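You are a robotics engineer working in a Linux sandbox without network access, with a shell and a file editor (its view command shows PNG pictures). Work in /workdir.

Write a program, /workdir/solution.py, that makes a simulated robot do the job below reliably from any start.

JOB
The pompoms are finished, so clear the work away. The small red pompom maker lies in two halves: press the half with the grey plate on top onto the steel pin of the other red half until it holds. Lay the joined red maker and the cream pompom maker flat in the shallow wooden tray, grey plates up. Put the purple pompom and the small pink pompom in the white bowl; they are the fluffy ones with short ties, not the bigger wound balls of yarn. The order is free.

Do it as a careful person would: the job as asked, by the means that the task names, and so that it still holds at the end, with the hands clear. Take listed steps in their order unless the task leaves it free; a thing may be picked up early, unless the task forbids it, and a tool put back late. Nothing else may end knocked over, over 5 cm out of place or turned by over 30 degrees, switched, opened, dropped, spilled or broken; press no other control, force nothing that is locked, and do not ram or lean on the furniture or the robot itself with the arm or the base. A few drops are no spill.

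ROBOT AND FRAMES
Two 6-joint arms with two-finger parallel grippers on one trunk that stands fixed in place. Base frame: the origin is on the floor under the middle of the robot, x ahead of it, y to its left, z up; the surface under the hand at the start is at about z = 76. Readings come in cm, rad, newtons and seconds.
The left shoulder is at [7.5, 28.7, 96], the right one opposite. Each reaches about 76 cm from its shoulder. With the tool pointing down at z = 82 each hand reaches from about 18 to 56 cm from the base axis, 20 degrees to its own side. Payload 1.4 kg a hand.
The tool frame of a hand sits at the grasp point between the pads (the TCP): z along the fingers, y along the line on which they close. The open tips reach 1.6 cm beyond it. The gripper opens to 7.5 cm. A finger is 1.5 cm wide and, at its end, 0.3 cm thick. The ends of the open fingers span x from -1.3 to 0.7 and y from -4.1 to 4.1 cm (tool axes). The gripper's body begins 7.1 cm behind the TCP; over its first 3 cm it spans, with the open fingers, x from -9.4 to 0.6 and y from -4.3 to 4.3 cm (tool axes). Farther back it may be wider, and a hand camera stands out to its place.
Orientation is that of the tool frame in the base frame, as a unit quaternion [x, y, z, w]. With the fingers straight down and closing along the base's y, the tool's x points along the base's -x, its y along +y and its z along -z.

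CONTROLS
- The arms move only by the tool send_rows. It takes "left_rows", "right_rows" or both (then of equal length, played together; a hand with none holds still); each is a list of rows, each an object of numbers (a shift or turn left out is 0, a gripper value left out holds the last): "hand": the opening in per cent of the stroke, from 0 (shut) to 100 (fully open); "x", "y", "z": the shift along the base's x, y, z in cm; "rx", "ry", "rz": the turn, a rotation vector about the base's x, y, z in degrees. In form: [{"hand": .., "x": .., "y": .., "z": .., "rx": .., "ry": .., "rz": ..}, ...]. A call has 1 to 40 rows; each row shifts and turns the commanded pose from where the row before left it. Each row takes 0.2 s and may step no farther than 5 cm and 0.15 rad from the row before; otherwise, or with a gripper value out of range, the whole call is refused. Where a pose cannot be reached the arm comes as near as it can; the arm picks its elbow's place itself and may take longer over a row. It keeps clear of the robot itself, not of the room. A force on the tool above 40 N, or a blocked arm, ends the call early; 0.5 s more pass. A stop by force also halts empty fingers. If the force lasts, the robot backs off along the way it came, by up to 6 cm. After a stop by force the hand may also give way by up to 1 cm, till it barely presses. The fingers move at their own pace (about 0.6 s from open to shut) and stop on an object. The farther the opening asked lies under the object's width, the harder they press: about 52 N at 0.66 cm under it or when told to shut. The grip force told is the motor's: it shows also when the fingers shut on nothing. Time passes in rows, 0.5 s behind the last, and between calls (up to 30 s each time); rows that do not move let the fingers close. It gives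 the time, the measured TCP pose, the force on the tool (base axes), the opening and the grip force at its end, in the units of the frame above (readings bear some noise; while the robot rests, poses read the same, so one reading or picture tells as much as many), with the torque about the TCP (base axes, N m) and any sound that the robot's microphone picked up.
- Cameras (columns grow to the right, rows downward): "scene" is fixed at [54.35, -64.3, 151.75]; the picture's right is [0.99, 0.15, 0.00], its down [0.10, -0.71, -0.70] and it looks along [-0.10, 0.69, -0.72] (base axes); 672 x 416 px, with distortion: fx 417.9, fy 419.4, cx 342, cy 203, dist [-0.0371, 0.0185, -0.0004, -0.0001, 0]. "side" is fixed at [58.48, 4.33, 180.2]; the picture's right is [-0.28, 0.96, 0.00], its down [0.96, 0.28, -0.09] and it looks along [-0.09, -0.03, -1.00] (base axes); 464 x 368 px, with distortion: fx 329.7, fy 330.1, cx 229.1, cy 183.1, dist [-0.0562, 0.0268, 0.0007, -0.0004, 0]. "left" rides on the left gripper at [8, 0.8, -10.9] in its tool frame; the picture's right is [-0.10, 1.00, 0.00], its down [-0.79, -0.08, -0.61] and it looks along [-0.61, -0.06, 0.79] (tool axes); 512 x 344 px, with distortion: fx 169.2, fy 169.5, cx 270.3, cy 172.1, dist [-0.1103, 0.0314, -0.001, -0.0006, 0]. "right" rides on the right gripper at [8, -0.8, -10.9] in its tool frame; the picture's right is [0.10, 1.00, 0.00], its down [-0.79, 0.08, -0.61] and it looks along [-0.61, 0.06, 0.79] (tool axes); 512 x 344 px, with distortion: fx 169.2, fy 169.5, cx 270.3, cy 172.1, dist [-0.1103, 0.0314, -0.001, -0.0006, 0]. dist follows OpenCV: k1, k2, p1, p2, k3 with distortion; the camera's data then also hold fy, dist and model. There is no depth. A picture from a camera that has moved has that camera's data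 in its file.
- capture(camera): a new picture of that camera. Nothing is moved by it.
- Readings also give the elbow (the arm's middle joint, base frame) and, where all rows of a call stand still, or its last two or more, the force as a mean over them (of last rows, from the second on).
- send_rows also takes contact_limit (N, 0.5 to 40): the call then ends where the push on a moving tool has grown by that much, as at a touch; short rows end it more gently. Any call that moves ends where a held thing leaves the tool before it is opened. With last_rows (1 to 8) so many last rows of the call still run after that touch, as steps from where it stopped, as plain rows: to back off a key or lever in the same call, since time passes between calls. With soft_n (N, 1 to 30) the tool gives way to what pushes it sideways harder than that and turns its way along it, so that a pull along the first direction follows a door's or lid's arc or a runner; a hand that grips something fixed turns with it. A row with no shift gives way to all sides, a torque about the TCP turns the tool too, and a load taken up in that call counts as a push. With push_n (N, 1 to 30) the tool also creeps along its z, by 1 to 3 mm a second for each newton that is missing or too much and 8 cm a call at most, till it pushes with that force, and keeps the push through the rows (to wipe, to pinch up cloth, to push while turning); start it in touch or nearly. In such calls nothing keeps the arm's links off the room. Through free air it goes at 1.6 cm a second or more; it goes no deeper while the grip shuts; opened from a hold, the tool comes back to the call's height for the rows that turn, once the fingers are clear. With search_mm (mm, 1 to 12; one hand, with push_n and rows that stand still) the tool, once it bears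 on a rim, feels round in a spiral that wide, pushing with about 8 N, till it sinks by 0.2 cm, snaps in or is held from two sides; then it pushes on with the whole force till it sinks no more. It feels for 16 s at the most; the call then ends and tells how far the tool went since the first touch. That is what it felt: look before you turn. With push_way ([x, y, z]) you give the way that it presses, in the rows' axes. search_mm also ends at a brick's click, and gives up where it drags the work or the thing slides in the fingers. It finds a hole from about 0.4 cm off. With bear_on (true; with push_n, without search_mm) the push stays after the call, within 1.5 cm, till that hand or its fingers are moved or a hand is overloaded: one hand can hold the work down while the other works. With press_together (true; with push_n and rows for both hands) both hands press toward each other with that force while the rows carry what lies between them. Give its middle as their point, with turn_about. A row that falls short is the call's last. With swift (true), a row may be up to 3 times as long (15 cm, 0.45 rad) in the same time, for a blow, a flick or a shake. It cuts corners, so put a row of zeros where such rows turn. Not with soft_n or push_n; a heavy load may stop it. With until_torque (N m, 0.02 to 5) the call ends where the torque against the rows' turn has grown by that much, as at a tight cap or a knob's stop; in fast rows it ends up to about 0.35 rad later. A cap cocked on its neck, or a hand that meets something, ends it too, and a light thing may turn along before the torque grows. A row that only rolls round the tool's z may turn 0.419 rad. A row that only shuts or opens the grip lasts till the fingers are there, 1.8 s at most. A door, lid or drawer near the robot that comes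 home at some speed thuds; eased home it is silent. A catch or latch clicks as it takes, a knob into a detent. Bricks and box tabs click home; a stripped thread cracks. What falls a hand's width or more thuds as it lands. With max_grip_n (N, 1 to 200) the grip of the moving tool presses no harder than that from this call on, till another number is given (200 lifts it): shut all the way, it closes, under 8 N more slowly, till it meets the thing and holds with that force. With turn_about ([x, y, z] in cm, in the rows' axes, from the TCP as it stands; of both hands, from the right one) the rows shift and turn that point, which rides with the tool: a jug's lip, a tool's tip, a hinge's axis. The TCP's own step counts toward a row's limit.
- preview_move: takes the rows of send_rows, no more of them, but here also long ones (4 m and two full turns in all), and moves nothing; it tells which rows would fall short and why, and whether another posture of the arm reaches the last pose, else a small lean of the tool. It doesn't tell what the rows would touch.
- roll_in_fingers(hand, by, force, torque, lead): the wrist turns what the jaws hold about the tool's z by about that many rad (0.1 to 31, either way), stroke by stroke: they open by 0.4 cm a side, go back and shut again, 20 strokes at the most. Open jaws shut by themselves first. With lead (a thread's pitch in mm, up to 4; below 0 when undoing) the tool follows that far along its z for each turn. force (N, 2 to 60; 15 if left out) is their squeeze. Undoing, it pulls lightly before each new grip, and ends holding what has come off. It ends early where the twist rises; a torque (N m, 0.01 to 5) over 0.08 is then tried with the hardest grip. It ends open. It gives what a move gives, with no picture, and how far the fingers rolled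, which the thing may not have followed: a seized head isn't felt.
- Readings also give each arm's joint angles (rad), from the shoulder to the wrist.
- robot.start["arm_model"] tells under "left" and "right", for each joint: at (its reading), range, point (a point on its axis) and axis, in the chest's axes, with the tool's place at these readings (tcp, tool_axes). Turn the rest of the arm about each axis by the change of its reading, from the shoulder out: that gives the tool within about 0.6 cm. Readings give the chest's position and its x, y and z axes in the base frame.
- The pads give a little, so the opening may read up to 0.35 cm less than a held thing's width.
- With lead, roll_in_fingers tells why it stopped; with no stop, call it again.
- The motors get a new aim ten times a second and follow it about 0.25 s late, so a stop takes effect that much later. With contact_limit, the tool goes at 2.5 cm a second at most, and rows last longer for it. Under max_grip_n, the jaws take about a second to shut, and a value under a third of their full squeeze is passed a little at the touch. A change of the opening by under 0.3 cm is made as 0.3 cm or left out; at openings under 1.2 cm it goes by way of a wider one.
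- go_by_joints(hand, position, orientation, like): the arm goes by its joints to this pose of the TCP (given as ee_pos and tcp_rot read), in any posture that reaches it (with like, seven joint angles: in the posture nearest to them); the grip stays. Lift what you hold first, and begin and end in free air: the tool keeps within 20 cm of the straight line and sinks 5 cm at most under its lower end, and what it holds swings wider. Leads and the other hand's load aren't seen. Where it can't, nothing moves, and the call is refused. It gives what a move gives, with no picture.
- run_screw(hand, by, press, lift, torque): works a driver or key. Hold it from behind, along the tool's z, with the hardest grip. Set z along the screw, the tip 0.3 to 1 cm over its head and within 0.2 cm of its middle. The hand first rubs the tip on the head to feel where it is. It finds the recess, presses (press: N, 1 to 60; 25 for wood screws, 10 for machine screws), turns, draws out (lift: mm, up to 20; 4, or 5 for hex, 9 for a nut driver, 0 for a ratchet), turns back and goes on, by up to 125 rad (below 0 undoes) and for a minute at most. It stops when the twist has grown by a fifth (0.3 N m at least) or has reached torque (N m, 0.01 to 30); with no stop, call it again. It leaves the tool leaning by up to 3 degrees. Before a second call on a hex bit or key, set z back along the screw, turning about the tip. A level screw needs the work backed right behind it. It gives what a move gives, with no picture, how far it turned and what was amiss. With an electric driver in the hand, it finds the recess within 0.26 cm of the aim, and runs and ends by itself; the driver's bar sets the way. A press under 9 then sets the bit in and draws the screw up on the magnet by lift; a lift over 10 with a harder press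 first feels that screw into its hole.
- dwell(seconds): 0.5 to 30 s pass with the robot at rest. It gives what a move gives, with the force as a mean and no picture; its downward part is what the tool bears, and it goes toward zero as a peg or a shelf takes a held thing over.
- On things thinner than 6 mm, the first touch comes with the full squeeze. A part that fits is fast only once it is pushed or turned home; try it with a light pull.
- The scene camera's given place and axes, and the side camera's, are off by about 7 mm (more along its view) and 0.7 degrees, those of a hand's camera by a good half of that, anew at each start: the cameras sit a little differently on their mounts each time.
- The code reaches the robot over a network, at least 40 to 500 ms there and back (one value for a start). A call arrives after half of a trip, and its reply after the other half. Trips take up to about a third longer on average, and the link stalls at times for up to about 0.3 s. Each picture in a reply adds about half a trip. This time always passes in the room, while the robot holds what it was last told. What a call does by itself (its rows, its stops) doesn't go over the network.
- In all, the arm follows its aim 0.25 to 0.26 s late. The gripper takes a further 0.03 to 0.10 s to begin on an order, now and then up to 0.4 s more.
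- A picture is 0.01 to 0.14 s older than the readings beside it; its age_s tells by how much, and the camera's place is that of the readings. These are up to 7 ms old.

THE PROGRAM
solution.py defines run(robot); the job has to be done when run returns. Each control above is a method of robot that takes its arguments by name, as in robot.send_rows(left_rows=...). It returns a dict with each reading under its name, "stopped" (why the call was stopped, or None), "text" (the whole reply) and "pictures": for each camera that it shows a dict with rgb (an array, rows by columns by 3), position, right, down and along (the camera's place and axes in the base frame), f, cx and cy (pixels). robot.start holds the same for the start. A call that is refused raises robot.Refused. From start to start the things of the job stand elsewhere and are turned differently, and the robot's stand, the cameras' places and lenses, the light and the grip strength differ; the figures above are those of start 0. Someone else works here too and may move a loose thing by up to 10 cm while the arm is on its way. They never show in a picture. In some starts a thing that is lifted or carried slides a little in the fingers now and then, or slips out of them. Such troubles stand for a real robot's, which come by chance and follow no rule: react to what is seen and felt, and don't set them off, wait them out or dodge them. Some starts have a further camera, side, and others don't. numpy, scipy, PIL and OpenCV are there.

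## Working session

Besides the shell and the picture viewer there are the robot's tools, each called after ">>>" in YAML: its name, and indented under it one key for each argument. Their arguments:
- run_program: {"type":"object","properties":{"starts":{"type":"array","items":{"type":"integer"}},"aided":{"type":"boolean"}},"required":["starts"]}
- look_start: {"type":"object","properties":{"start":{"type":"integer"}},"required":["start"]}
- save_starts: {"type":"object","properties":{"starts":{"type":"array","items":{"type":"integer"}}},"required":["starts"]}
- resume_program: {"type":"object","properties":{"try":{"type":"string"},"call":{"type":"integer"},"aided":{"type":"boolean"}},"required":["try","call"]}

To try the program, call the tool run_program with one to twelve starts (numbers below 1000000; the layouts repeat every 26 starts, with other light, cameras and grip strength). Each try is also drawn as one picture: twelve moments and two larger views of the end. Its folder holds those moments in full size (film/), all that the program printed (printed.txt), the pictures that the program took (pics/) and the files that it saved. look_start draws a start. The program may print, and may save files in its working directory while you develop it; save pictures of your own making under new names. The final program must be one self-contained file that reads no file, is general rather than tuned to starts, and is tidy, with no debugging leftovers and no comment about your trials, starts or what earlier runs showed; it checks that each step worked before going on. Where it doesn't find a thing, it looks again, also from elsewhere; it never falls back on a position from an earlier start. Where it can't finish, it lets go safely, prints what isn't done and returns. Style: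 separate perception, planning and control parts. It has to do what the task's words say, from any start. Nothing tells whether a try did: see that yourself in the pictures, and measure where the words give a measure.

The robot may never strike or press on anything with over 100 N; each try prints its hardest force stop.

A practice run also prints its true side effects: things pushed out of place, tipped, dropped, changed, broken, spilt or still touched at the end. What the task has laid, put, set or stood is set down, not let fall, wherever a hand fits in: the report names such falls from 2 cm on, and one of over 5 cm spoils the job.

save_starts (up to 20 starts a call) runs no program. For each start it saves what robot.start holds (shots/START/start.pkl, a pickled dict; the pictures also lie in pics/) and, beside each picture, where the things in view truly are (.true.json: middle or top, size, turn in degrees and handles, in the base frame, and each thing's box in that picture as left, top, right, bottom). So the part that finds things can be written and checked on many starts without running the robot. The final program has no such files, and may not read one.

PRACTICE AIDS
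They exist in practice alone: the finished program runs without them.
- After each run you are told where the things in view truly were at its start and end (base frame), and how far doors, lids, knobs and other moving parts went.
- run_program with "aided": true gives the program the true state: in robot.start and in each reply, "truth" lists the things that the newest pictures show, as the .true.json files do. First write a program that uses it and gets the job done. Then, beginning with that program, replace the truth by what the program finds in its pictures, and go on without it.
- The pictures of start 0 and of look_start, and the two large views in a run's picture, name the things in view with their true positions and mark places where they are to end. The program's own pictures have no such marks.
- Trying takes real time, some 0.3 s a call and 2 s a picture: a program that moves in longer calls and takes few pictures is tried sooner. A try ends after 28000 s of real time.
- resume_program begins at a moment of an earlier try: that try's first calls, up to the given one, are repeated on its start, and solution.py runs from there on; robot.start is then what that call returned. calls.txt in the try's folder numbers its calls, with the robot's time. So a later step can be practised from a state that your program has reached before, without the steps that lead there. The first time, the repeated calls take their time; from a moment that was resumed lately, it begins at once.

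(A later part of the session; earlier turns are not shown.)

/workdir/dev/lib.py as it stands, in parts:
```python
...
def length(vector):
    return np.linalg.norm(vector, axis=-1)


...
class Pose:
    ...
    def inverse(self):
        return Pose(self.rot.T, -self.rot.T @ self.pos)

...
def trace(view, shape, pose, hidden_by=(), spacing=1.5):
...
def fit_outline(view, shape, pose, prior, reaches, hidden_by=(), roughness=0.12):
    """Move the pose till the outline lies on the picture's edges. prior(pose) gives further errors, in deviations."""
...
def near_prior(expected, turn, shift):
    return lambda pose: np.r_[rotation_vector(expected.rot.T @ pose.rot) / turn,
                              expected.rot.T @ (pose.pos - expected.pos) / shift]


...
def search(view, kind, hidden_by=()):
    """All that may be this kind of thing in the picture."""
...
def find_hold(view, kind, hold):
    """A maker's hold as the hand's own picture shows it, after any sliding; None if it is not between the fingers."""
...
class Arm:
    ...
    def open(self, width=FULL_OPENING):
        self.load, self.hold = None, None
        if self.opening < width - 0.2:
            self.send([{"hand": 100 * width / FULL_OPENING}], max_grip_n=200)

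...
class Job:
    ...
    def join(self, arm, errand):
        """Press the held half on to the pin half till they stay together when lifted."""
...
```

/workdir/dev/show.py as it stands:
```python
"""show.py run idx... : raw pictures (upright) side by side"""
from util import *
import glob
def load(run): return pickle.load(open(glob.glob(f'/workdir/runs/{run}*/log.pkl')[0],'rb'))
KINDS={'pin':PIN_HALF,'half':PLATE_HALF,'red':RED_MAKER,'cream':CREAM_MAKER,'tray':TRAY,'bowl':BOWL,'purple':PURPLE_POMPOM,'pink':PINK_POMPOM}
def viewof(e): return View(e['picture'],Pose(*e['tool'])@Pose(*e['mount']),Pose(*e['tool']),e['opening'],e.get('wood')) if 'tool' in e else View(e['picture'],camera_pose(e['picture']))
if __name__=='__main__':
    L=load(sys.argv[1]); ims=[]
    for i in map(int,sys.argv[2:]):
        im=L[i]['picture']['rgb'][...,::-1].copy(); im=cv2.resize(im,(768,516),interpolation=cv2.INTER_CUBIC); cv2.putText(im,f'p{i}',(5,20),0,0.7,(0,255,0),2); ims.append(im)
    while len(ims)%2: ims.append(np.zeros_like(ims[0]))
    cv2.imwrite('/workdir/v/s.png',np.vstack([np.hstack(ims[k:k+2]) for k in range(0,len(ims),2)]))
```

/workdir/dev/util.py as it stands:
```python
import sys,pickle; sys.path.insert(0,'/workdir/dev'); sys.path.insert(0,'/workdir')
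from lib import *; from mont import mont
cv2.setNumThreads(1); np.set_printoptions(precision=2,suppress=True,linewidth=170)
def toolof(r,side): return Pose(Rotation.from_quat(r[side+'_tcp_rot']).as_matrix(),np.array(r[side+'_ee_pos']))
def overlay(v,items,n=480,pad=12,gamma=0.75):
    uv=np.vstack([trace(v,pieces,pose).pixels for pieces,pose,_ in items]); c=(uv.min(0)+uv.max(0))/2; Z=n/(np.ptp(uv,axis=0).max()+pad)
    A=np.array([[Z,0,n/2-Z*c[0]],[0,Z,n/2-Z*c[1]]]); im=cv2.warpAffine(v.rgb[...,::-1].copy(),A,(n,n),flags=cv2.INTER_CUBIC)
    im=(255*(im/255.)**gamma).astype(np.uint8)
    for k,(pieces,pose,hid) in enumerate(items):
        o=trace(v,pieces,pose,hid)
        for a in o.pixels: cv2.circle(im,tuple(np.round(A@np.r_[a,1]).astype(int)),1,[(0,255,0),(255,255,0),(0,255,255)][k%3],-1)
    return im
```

View /workdir/v/s.png

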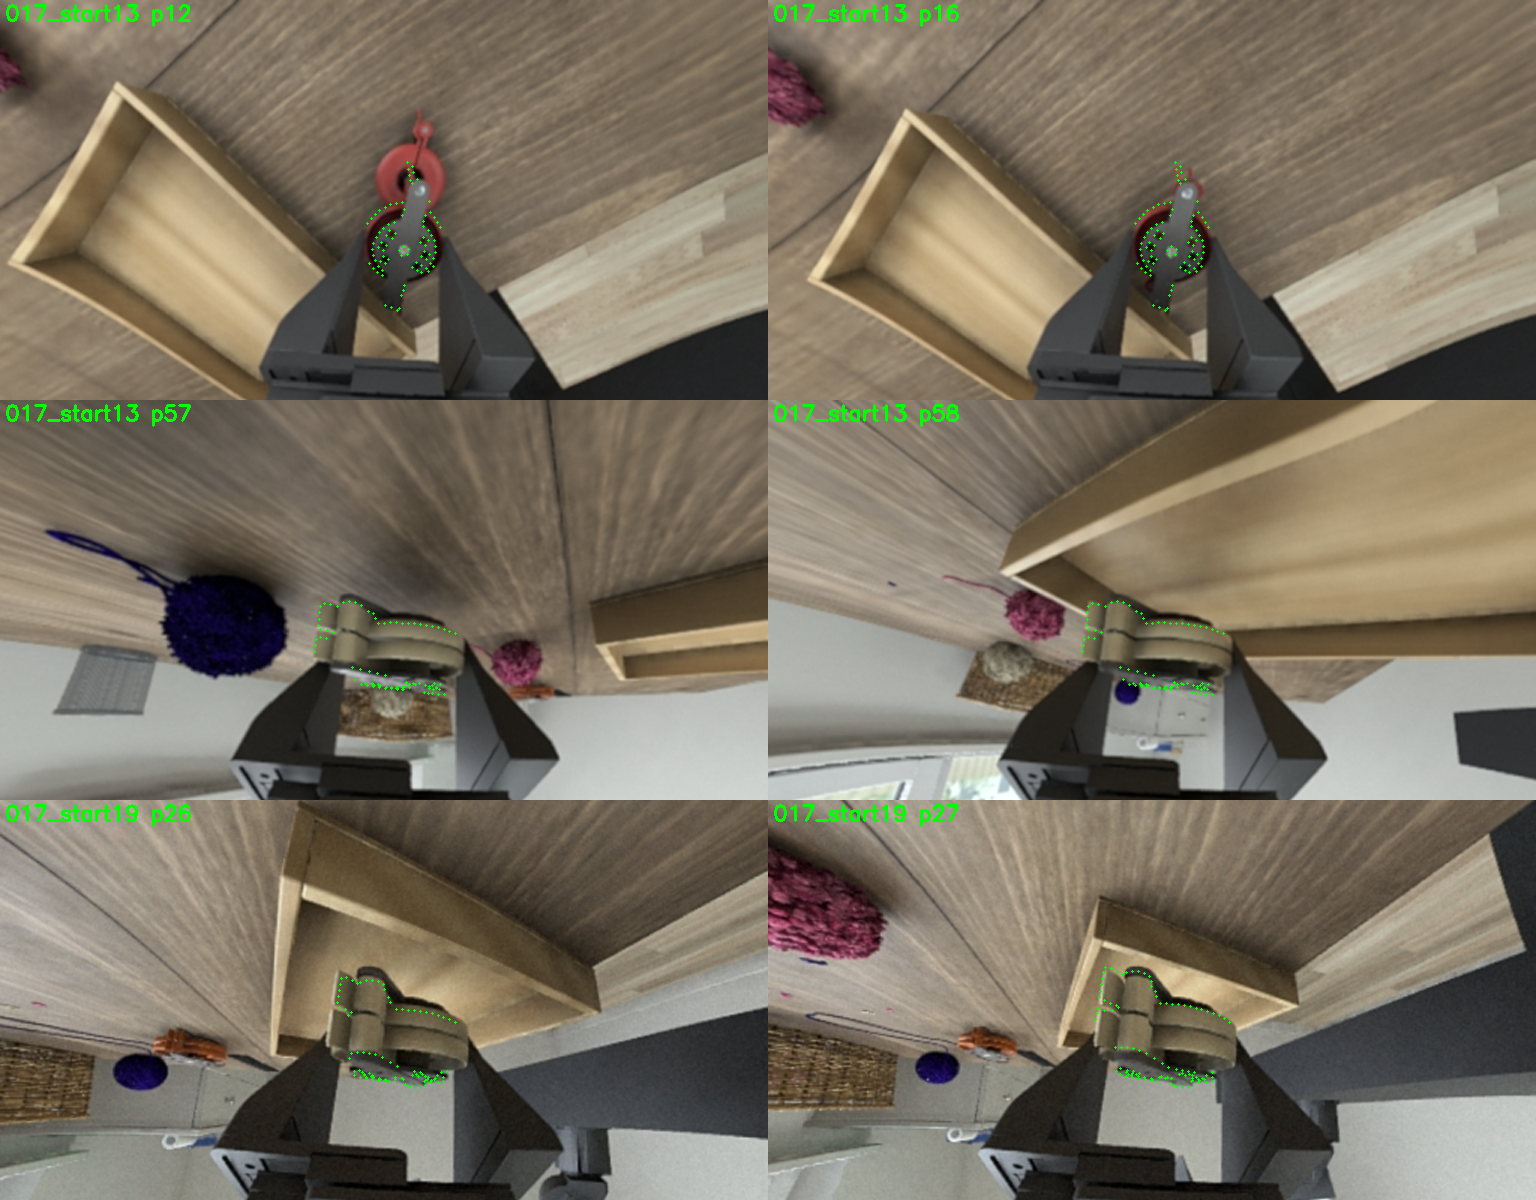

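```bash
cd /workdir/dev && python3 t15.py 017_start19 tray 26 27; awk '$1>=44 && $1<=87' ../runs/017_start10/moves.txt | cut -c1-150 | sed 's/ w 4.*//'
```

```text
26 refind 0.47 [31.17 26.48 77.31] near 0.78 0.71 [31.55 28.21 77.35] [-1.42  1.26  0.  ] true [32.8, 25.9, 77.5] cam [34.99  7.79 86.18]
27 refind 0.59 [32.22 27.81 77.15] near 0.59 0.66 [32.22 27.81 77.15] [-1.17  1.12  0.  ] true [32.8, 25.9, 77.5] cam [36.22  1.23 89.18]
45 r lower<thread pos [ 52.51 -11.18  80.35] lag [-0.14 -0.12 -0.22] [-0.1  0.6 -0.2] F [8.2, 2.8, 0.0]
46 r lower<thread pos [ 52.62 -11.15  80.41] lag [-0.02 -0.08  0.13] [ 0.1  0.4 -0.2] F [-10.1, -4.0, 0.0]
47 r lower<thread pos [ 52.75 -11.14  80.38] lag [ 0.17 -0.05  0.3 ] [ 0.3 -0.1 -0.2] F [1.9, 2.2, 1.4]
48 r lower<thread pos [ 52.6  -11.18  80.2 ] lag [ 0.14 -0.06  0.32] [ 0.4 -0.4 -0.2] F [-0.9, 0.6, 1.1]
49 r lower<thread pos [ 52.58 -11.17  80.15] lag [ 0.17 -0.03  0.47] [ 0.5 -0.6 -0.3] F [-4.9, -2.2, -0.1]
50 r lower<thread pos [ 52.56 -11.2   80.  ] lag [ 0.18 -0.05  0.52] [ 0.4 -0.4 -0.2] F [-1.9, 0.2, -0.5]
51 r lower<thread pos [ 52.54 -11.2   79.93] lag [ 0.19 -0.05  0.65] [ 0.5 -0.3 -0.2] F [-1.8, -1.3, 0.7]
52 r lower<thread pos [ 52.53 -11.19  79.9 ] lag [ 0.2  -0.04  0.82] [ 0.5 -0.2 -0.2] F [-1.5, -1.6, 1.4]
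53 r lower<thread pos [ 52.52 -11.16  79.85] lag [0.2  0.   0.97] [ 0.4 -0.3 -0.2] F [1.3, 1.5, 2.5]
54 r lower<thread pos [ 52.52 -11.16  79.83] lag [0.21 0.02 1.15] [ 0.4 -0.2 -0.2] F [-0.8, -0.3, 3.4]
55 r lower<thread pos [ 52.53 -11.18  79.82] lag [0.23 0.02 1.34] [ 0.4 -0.3 -0.2] F [3.3, 1.3, 4.5]
56 r lower<thread pos [ 52.77 -11.06  79.77] lag [0.48 0.15 1.49] [ 0.7 -0.9 -0.1] F [0.6, 0.8, 2.1]
57 r lower<thread pos [ 52.59 -11.19  79.09] lag [0.3  0.02 1.01] [ 0.5 -0.4 -0.3] F [0.5, 1.5, 1.9]
58 r lower<thread pos [ 52.56 -11.2   78.94] lag [0.31 0.02 1.06] [ 0.5 -0.5 -0.3] F [-0.5, -0.3, 4.0]
59 r lower<thread pos [ 52.59 -11.23  78.86] lag [ 0.37 -0.01  1.18] [ 0.5 -0.7 -0.2] F [5.0, 2.3, 3.7]
60 r lower<thread pos [ 52.58 -11.18  78.85] lag [0.4  0.03 1.37] [ 0.5 -0.9 -0.2] F [3.1, 0.8, 4.8]
61 r lower<thread pos [ 52.61 -11.18  78.83] lag [0.43 0.03 1.55] [ 0.6 -1.1 -0.2] F [1.0, 0.0, 5.2]
62 r lower<thread pos [ 52.63 -11.14  78.83] lag [0.45 0.07 1.75] [ 0.6 -1.1 -0.2] F [-0.3, -0.4, 5.2]
63 r lower<thread pos [ 52.67 -11.13  78.81] lag [0.49 0.08 1.93] [ 0.6 -1.1 -0.2] F [0.9, 0.6, 5.0]
64 r lower<thread pos [ 52.71 -11.13  78.8 ] lag [0.53 0.08 2.12] [ 0.7 -1.2 -0.2] F [0.5, 0.2, 5.5]
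65 r press_down<join pos [ 52.76 -11.15  78.77] lag [0.58 0.06 2.59] [ 0.7 -1.3 -0.2] F [-0.4, -0.7, 8.1]
66 r press_down<join pos [ 52.82 -11.04  78.72] lag [0.68 0.15 3.04] [ 0.7 -1.7 -0.2] F [0.7, 1.1, 10.0]
67 r press_down<join pos [ 52.93 -11.09  78.68] lag [0.87 0.17 3.5 ] [ 0.7 -2.2 -0.3] F [-8.4, -2.9, 9.4]
68 r press_down<join pos [ 52.98 -11.1   78.66] lag [1.07 0.18 3.98] [ 0.9 -2.7 -0.3] F [-3.8, -1.3, 12.5]
69 r press_down<join pos [ 53.04 -11.05  78.67] lag [1.32 0.26 4.49] [ 1.  -3.4 -0.1] F [-1.8, -1.0, 13.2]
70 r press_down<join pos [ 53.09 -11.    78.65] lag [1.6  0.36 4.97] [ 1.1 -4.2  0.1] F [0.3, 0.1, 14.6]
71 r press_down<join pos [ 53.19 -11.07  78.6 ] lag [1.97 0.38 5.42] [ 1.1 -4.9  0.3] F [-7.1, -2.8, 14.9]
72 r press_down<join pos [ 53.27 -11.12  78.59] lag [2.38 0.37 5.91] [ 1.1 -5.4  0.3] F [-8.6, -3.3, 16.2]
73 r press_down<join pos [ 53.28 -11.1   78.55] lag [2.78 0.4  6.37] [ 1.3 -6.5  0.5] F [-9.6, -4.6, 17.8]
74 r press_down<join pos [ 53.28 -10.96  78.55] lag [3.18 0.56 6.87] [ 1.4 -7.5  0.7] F [-4.0, -1.5, 20.1]
75 r press_down<join pos [ 53.34 -11.    78.55] lag [3.64 0.64 7.37] [ 1.5 -8.5  0.6] F [-3.8, -1.6, 21.2]
76 r press_down<join pos [ 53.35 -10.9   78.52] lag [4.09 0.83 7.84] [ 1.6 -9.4  0.8] F [-3.4, -2.5, 22.7]
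77 r press_down<join pos [ 53.41 -10.91  78.48] lag [4.6  0.98 8.3 ] [  1.7 -10.5   0.8] F [-2.7, -1.3, 25.5]
78 r press_down<join pos [ 53.47 -10.92  78.5 ] lag [5.15 1.13 8.82] [  1.8 -11.3   0.8] F [-4.0, -2.6, 25.3]
79 r press_down<join pos [ 53.48 -10.98  78.41] lag [5.69 1.21 9.23] [  2.  -12.4   0.7] F [-3.7, -1.6, 26.7]
80 r press_down<join pos [ 53.4  -11.02  78.13] lag [6.15 1.28 9.45] [  2.  -13.3   0.6] F [-4.2, -2.4, 27.7]
81 r press_down<join pos [ 53.26 -11.03  77.81] lag [6.5  1.35 9.63] [  2.  -13.9   0.6] F [-4.2, -1.5, 28.1]
82 r press_down<join pos [ 53.29 -10.99  77.79] lag [ 6.91  1.46 10.11] [  2.1 -14.8   0.6] F [-5.4, -2.3, 29.5]
83 r press_down<join pos [ 53.31 -10.96  77.75] lag [ 7.34  1.58 10.57] [  2.2 -15.8   0.6] F [-2.6, -1.2, 31.6]
84 r press_down<join pos [ 53.4  -11.    77.72] lag [ 7.85  1.66 11.04] [  2.3 -16.8   0.5] F [-8.6, -3.9, 34.2]
85 r relax<press_down pos [ 54.01 -10.92  78.68] lag [0.61 0.08 0.96] [ 0.6 -1.6 -0.1] F [-9.5, -4.0, 1.2]
86 r rise<join pos [ 53.19 -11.28  80.66] lag [-0.21 -0.28 -1.12] [-0.6  1.3 -0.3] F [-0.2, 0.3, -3.3]
87 r rise<join pos [ 53.24 -11.26  81.18] lag [-0.16 -0.26 -1.12] [-0.5  1.3 -0.1] F [-0.1, -0.2, -1.9]
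```

View /workdir/v/s.png

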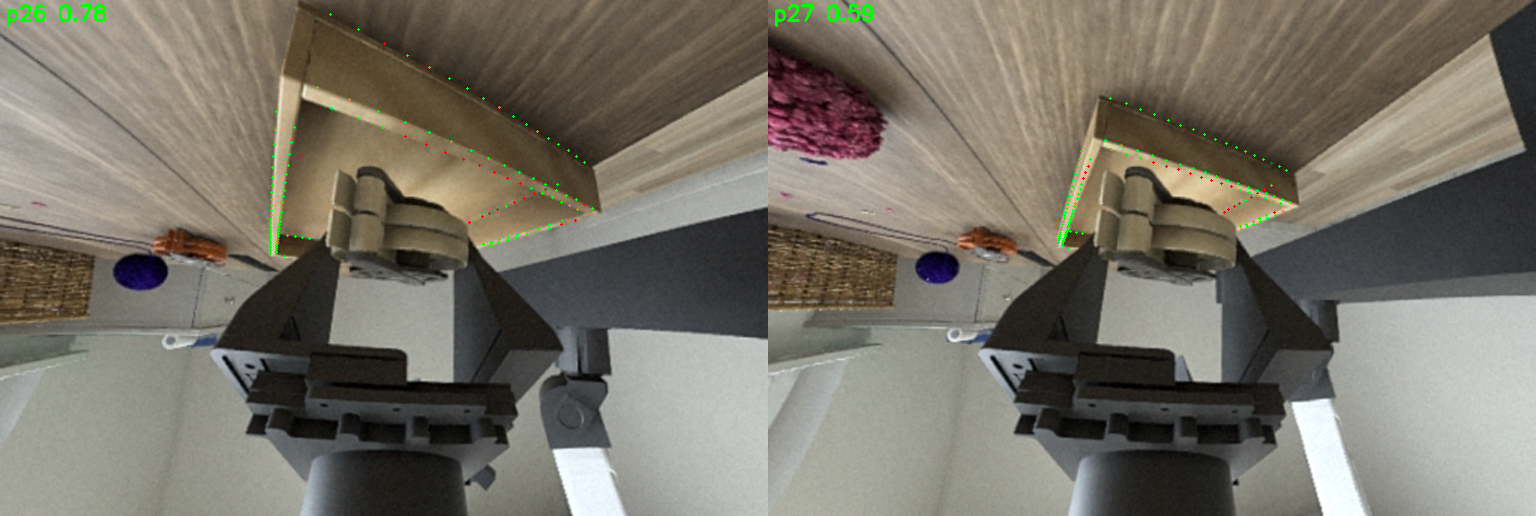

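```bash
cd /workdir/dev && cat > t29.py <<'EOF'
"""press statistics"""
import glob,re,numpy as np,sys
for run in sorted(sum([glob.glob('/workdir/runs/'+p) for p in sys.argv[1:]],[])):
    try: T=open(run+'/trace.txt').read().split('\n'); M={}
    except: continue
    for l in open(run+'/moves.txt'):
        m=re.match(r'(\d+) (\w) (\S+) pos \[(.*?)\] lag \[(.*?)\] \[(.*?)\] F \[(.*?)\]',l)
        M[int(m[1])]=(m[2],m[3],np.array(m[4].split(),float),np.array(m[5].split(),float),np.array(m[7].split(','),float))
    lean=az=true=None
    for l in T:
        if m:=re.search(r'grasp \w+ lean (\S+) az (\S+)',l): az=m[2]
        if m:=re.search(r'place .* lean (\d+)',l): lean=m[1]
        if m:=re.search(r'beneath .* rel \[(.*?)\].*true (.*)',l): true=(m[1],m[2])
        if m:=re.search(r'#(\d+) threaded (\w+) \[(.*)\]',l):
            c0=int(m[1]); th=m[3]
            if m[2]=='False': print(run[14:],'lean',lean,'NOT THREADED',th,true)
        if m:=re.search(r'#(\d+) pressed snap=(\w+)',l):
            c1=int(m[1])-1; s,_,p0,_,_=M[c0]; _,_,p1,lag,F=M.get(c1,M.get(c1-1)); d=np.hypot(p0[0]-7.5,p0[1]-(28.7 if s=='l' else -28.7))
            print(run[14:],s,'d%.0f lean'%d,lean,'snap' if m[2]=='True' else 'NO  ','Fz %.0f'%F[2],'steps',c1-c0,'drift',(p1-p0).round(2),'thr',th,'true',true[1])
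EOF
python3 t29.py '01[1237]*' | cut -c1-170
```

```text
011_start0 lean 0 NOT THREADED -0.01  0.01  2.21 ('0.04 0.04 2.76', '[-0.1  0.1  3.1]')
011_start0 r d38 lean 0 snap Fz 20 steps 7 drift [ 0.07  0.07 -0.29] thr -0.04 -0.1   1.46 true [ 0.1 -0.1  3.2]
011_start1 r d38 lean 1 snap Fz 16 steps 4 drift [ 0.12  0.19 -0.3 ] thr -0.17  0.14  1.36 true [-0.1  0.   3.1]
011_start2 r d30 lean 1 snap Fz 14 steps 1 drift [ 0.    0.02 -0.14] thr 0.11 0.12 1.25 true [-0.3 -0.2  3.3]
011_start4 r d47 lean 9 snap Fz 19 steps 9 drift [ 0.23  0.15 -0.45] thr  0.01 -0.04  1.19 true [-0.1  0.   3.4]
012_start2 r d30 lean 1 snap Fz 14 steps 1 drift [ 0.02  0.   -0.15] thr 0.06 0.11 1.17 true None
012_start5 r d38 lean 0 snap Fz 17 steps 5 drift [-0.04  0.14 -0.32] thr -0.08  0.17  1.39 true None
012_start6 lean 0 NOT THREADED 0.06 0.17 2.07 ('-0.08  0.07  2.96', 'None')
012_start6 r d41 lean 1 snap Fz 20 steps 6 drift [ 0.01  0.23 -0.32] thr -0.12  0.3   1.24 true None
012_start7 r d45 lean 9 snap Fz 17 steps 6 drift [ 0.17  0.07 -0.22] thr  0.09 -0.04  1.32 true None
012_start8 r d43 lean 1 snap Fz 14 steps 6 drift [ 0.03  0.12 -0.32] thr -0.05  0.05  1.4  true None
012_start9 r d38 lean 1 snap Fz 24 steps 9 drift [ 0.14  0.14 -0.35] thr -0.14 -0.04  1.23 true None
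013_start10 r d49 lean 19 snap Fz 20 steps 12 drift [ 0.68  0.25 -0.39] thr 0.09 0.06 1.59 true [0.2 0.  3.1]
013_start11 r d36 lean 1 snap Fz 21 steps 6 drift [ 0.09  0.03 -0.35] thr  0.01 -0.11  1.22 true [-0.1 -0.1  3.2]
013_start12 r d35 lean 0 snap Fz 20 steps 5 drift [ 0.11 -0.01 -0.35] thr -0.08  0.09  1.42 true [-0.1  0.   3. ]
013_start13 r d39 lean 15 snap Fz 19 steps 8 drift [ 0.36  0.07 -0.5 ] thr -0.03  0.69  1.6  true [0.  0.2 3. ]
013_start14 r d44 lean 0 snap Fz 15 steps 6 drift [ 0.01  0.16 -0.33] thr -0.13  0.3   1.36 true [-0.1  0.   3.4]
013_start15 r d40 lean 0 snap Fz 21 steps 8 drift [ 0.09  0.16 -0.39] thr 0.08 0.11 1.29 true [-0.1  0.2  3.6]
013_start16 r d36 lean 1 snap Fz 16 steps 4 drift [-0.02  0.14 -0.25] thr -0.03  0.1   1.15 true [0.  0.  3.3]
013_start9 r d38 lean 1 snap Fz 15 steps 5 drift [ 0.44  0.19 -0.18] thr -0.48 -0.01  1.17 true [-0.2  0.1  3.6]
017_start10 r d49 lean 20 NO   Fz 34 steps 20 drift [ 0.69  0.13 -1.08] thr 0.24 0.09 1.4  true [0.3 0.  3.1]
017_start10 r d49 lean 25 NO   Fz 33 steps 21 drift [ 0.78  0.14 -1.16] thr 0.25 0.13 1.44 true [0.2 0.  3.4]
017_start10 lean 30 NOT THREADED 0.4  0.17 2.32 ('-0.02  0.1   2.81', '[0.2 0.1 3. ]')
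017_start10 r d48 lean 30 NO   Fz 35 steps 21 drift [ 0.69  0.14 -1.04] thr 0.31 0.04 1.52 true [0.2 0.  3.2]
017_start10 r d49 lean 18 NO   Fz 37 steps 22 drift [ 0.64  0.15 -1.09] thr 0.12 0.1  1.57 true [ 0.2 -0.1  2.7]
017_start10 r d49 lean 23 NO   Fz 34 steps 21 drift [ 0.73  0.31 -1.18] thr 0.43 0.19 1.36 true [0.3 0.  3. ]
017_start10 lean 29 NOT THREADED 0.58 0.27 2.35 ('-0.07  0.06  2.89', '[0.1 0.1 3. ]')
017_start10 lean 29 NOT THREADED 0.67 0.36 2.34 ('-0.02 -0.07  2.97', '[0.2 0.  3.1]')
017_start10 lean 19 NOT THREADED 0.41 0.15 2.33 ('-0.02  0.04  2.92', '[0.2 0.  3.1]')
017_start10 r d47 lean 19 snap Fz 18 steps 8 drift [ 0.62  0.16 -0.34] thr 0.19 0.05 1.53 true [0.1 0.  3.4]
017_start13 lean 15 NOT THREADED 0.24 0.17 3.2  (' 0.28 -0.08  3.2 ', '[-0.4  0.   3.2]')
017_start13 r d39 lean 11 NO   Fz 34 steps 15 drift [ 0.49  0.07 -1.36] thr 0.09 0.38 1.69 true [-0.4 -0.1  2.6]
017_start13 r d40 lean 11 snap Fz 17 steps 5 drift [ 0.37  0.13 -0.43] thr 0.25 0.62 1.8  true [-0.3  0.1  2.7]
017_start17 r d38 lean 1 snap Fz 17 steps 4 drift [ 0.02  0.05 -0.24] thr -0.04  0.12  1.18 true [-0.2  0.2  3.2]
017_start18 r d39 lean 1 snap Fz 19 steps 7 drift [ 0.04  0.13 -0.35] thr -0.03  0.06  1.4  true [-0.2  0.1  3.2]
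017_start19 r d36 lean 0 snap Fz 18 steps 4 drift [ 0.02  0.16 -0.36] thr -0.06  0.33  1.17 true [0.1 0.1 3.3]
017_start20 r d47 lean 9 snap Fz 16 steps 7 drift [ 0.1   0.09 -0.37] thr 0.15 0.1  1.2  true [-0.1  0.   3.3]
```

```bash
cd /workdir/dev && cat > t30.py <<'EOF'
"""in-hand fit scores"""
from show import *
import glob
for run in sorted(sum([glob.glob('/workdir/runs/'+p) for p in sys.argv[1:]],[])):
    L=pickle.load(open(run+'/log.pkl','rb')); out=[]; prev=None
    for i,e in enumerate(L):
        if e.get('load') not in ('cream','red'): prev=None; continue
        v=viewof(e); kind=KINDS[e['load']]; hold=Pose(*e['hold']); ex=v.tool@hold.inverse()
        s0=fit_outline(v,kind.shape,ex,None,()).score
        m=fit_outline(v,kind.shape,ex,near_prior(ex,0.08,0.4),(3,2,2))
        h=find_hold(v,kind,hold); d=None if h is None else (h.inverse().pos-hold.inverse().pos)
        s2=0 if h is None else fit_outline(v,kind.shape,v.tool@h.inverse(),None,()).score
        out.append(f"{e['load'][0]}{i} l{np.degrees(np.arccos(-v.tool.rot[2,2])):.0f} {s0:.2f}/{m.score:.2f}/{s2:.2f}"+('' if d is None or length(d)<0.25 else f' d{d[[0,2]].round(1)}'))
    print(run[14:],' | '.join(o for o in out if o[0]=='c' or ' d' in o))
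EOF
python3 t30.py '01[237]*' | cut -c1-260; python3 show.py 017_start19 25 27 28 29
```

```text
012_start2 r9 l6 0.45/0.52/0.52 d[-0.5  0.4] | c16 l28 0.36/0.53/0.53 d[-0.1  0.2] | c17 l27 0.53/0.56/0.53 | c18 l27 0.50/0.52/0.50
012_start5 c24 l33 0.43/0.58/0.58 | c25 l33 0.56/0.57/0.56 | c26 l33 0.52/0.53/0.52
012_start6 c27 l44 0.48/0.52/0.48 | c28 l46 0.48/0.55/0.55 | c29 l44 0.46/0.48/0.54 d[ 0.4 -0.4]
012_start7 c23 l40 0.54/0.66/0.66 | c24 l39 0.62/0.63/0.62 | c25 l40 0.58/0.58/0.58
012_start8 c23 l44 0.41/0.46/0.41 | c24 l46 0.43/0.47/0.43 | c25 l46 0.41/0.50/0.51
012_start9 
013_start10 r20 l22 0.62/0.68/0.68 d[-0.2  0.2] | c28 l34 0.49/0.71/0.71 | c29 l34 0.71/0.72/0.71 | c30 l34 0.69/0.71/0.69
013_start11 r9 l5 0.70/0.77/0.77 d[-0.3  0.2] | r15 l2 0.15/0.76/0.76 d[-0.1  0. ] | c23 l44 0.39/0.42/0.39 | c24 l46 0.44/0.43/0.50 d[ 0.4 -0.3] | c25 l44 0.41/0.45/0.41
013_start12 c25 l45 0.39/0.41/0.39 | c26 l47 0.32/0.36/0.39 d[ 0.5 -0.5] | c27 l50 0.44/0.46/0.44
013_start13 c25 l39 0.43/0.47/0.43 | c26 l41 0.25/0.29/0.55 d[0.4 0.5] | c27 l40 0.53/0.53/0.53
013_start14 c24 l33 0.40/0.53/0.66 d[0.1 0.2] | c25 l35 0.71/0.72/0.71 | c26 l36 0.66/0.67/0.66
013_start15 c24 l33 0.49/0.64/0.64 d[-0.2  0.3] | c25 l33 0.67/0.70/0.67 | c26 l33 0.66/0.67/0.66
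013_start16 c23 l34 0.34/0.60/0.60 | c24 l33 0.62/0.63/0.62 | c25 l33 0.62/0.63/0.62
013_start9 c36 l45 0.40/0.49/0.49 d[ 0.4 -0.3] | c37 l47 0.38/0.47/0.47 | c38 l49 0.46/0.49/0.46
017_start10 r71 l23 0.67/0.73/0.73 d[-0.2  0.2] | c78 l33 0.62/0.72/0.72 | c79 l34 0.69/0.70/0.69 | c80 l34 0.67/0.70/0.67
017_start13 c57 l39 0.39/0.45/0.39 | c58 l40 0.28/0.30/0.00 | c59 l40 0.27/0.30/0.00
017_start17 c25 l15 0.43/0.67/0.66 d[-0.3  0.2] | c26 l14 0.52/0.57/0.52 | c27 l13 0.50/0.55/0.50
017_start18 c24 l44 0.39/0.41/0.47 d[-0.3  0.3] | c25 l44 0.38/0.39/0.38 | c26 l45 0.39/0.40/0.39
017_start19 r10 l4 0.69/0.81/0.81 d[-0.5  0.3] | c25 l39 0.56/0.59/0.56 | c26 l41 0.43/0.43/0.51 d[ 0.4 -0.4] | c27 l40 0.47/0.49/0.47 | c28 l40 0.45/0.47/0.45 | c29 l41 0.50/0.52/0.55 d[-1.3  1.3] | c30 l44 0.52/0.56/0.52 | c35 l15 0.40/0.58/0.58 | c36 l15 0.
017_start20 c27 l33 0.62/0.67/0.62 | c28 l35 0.67/0.75/0.75 | c29 l35 0.65/0.66/0.65
```

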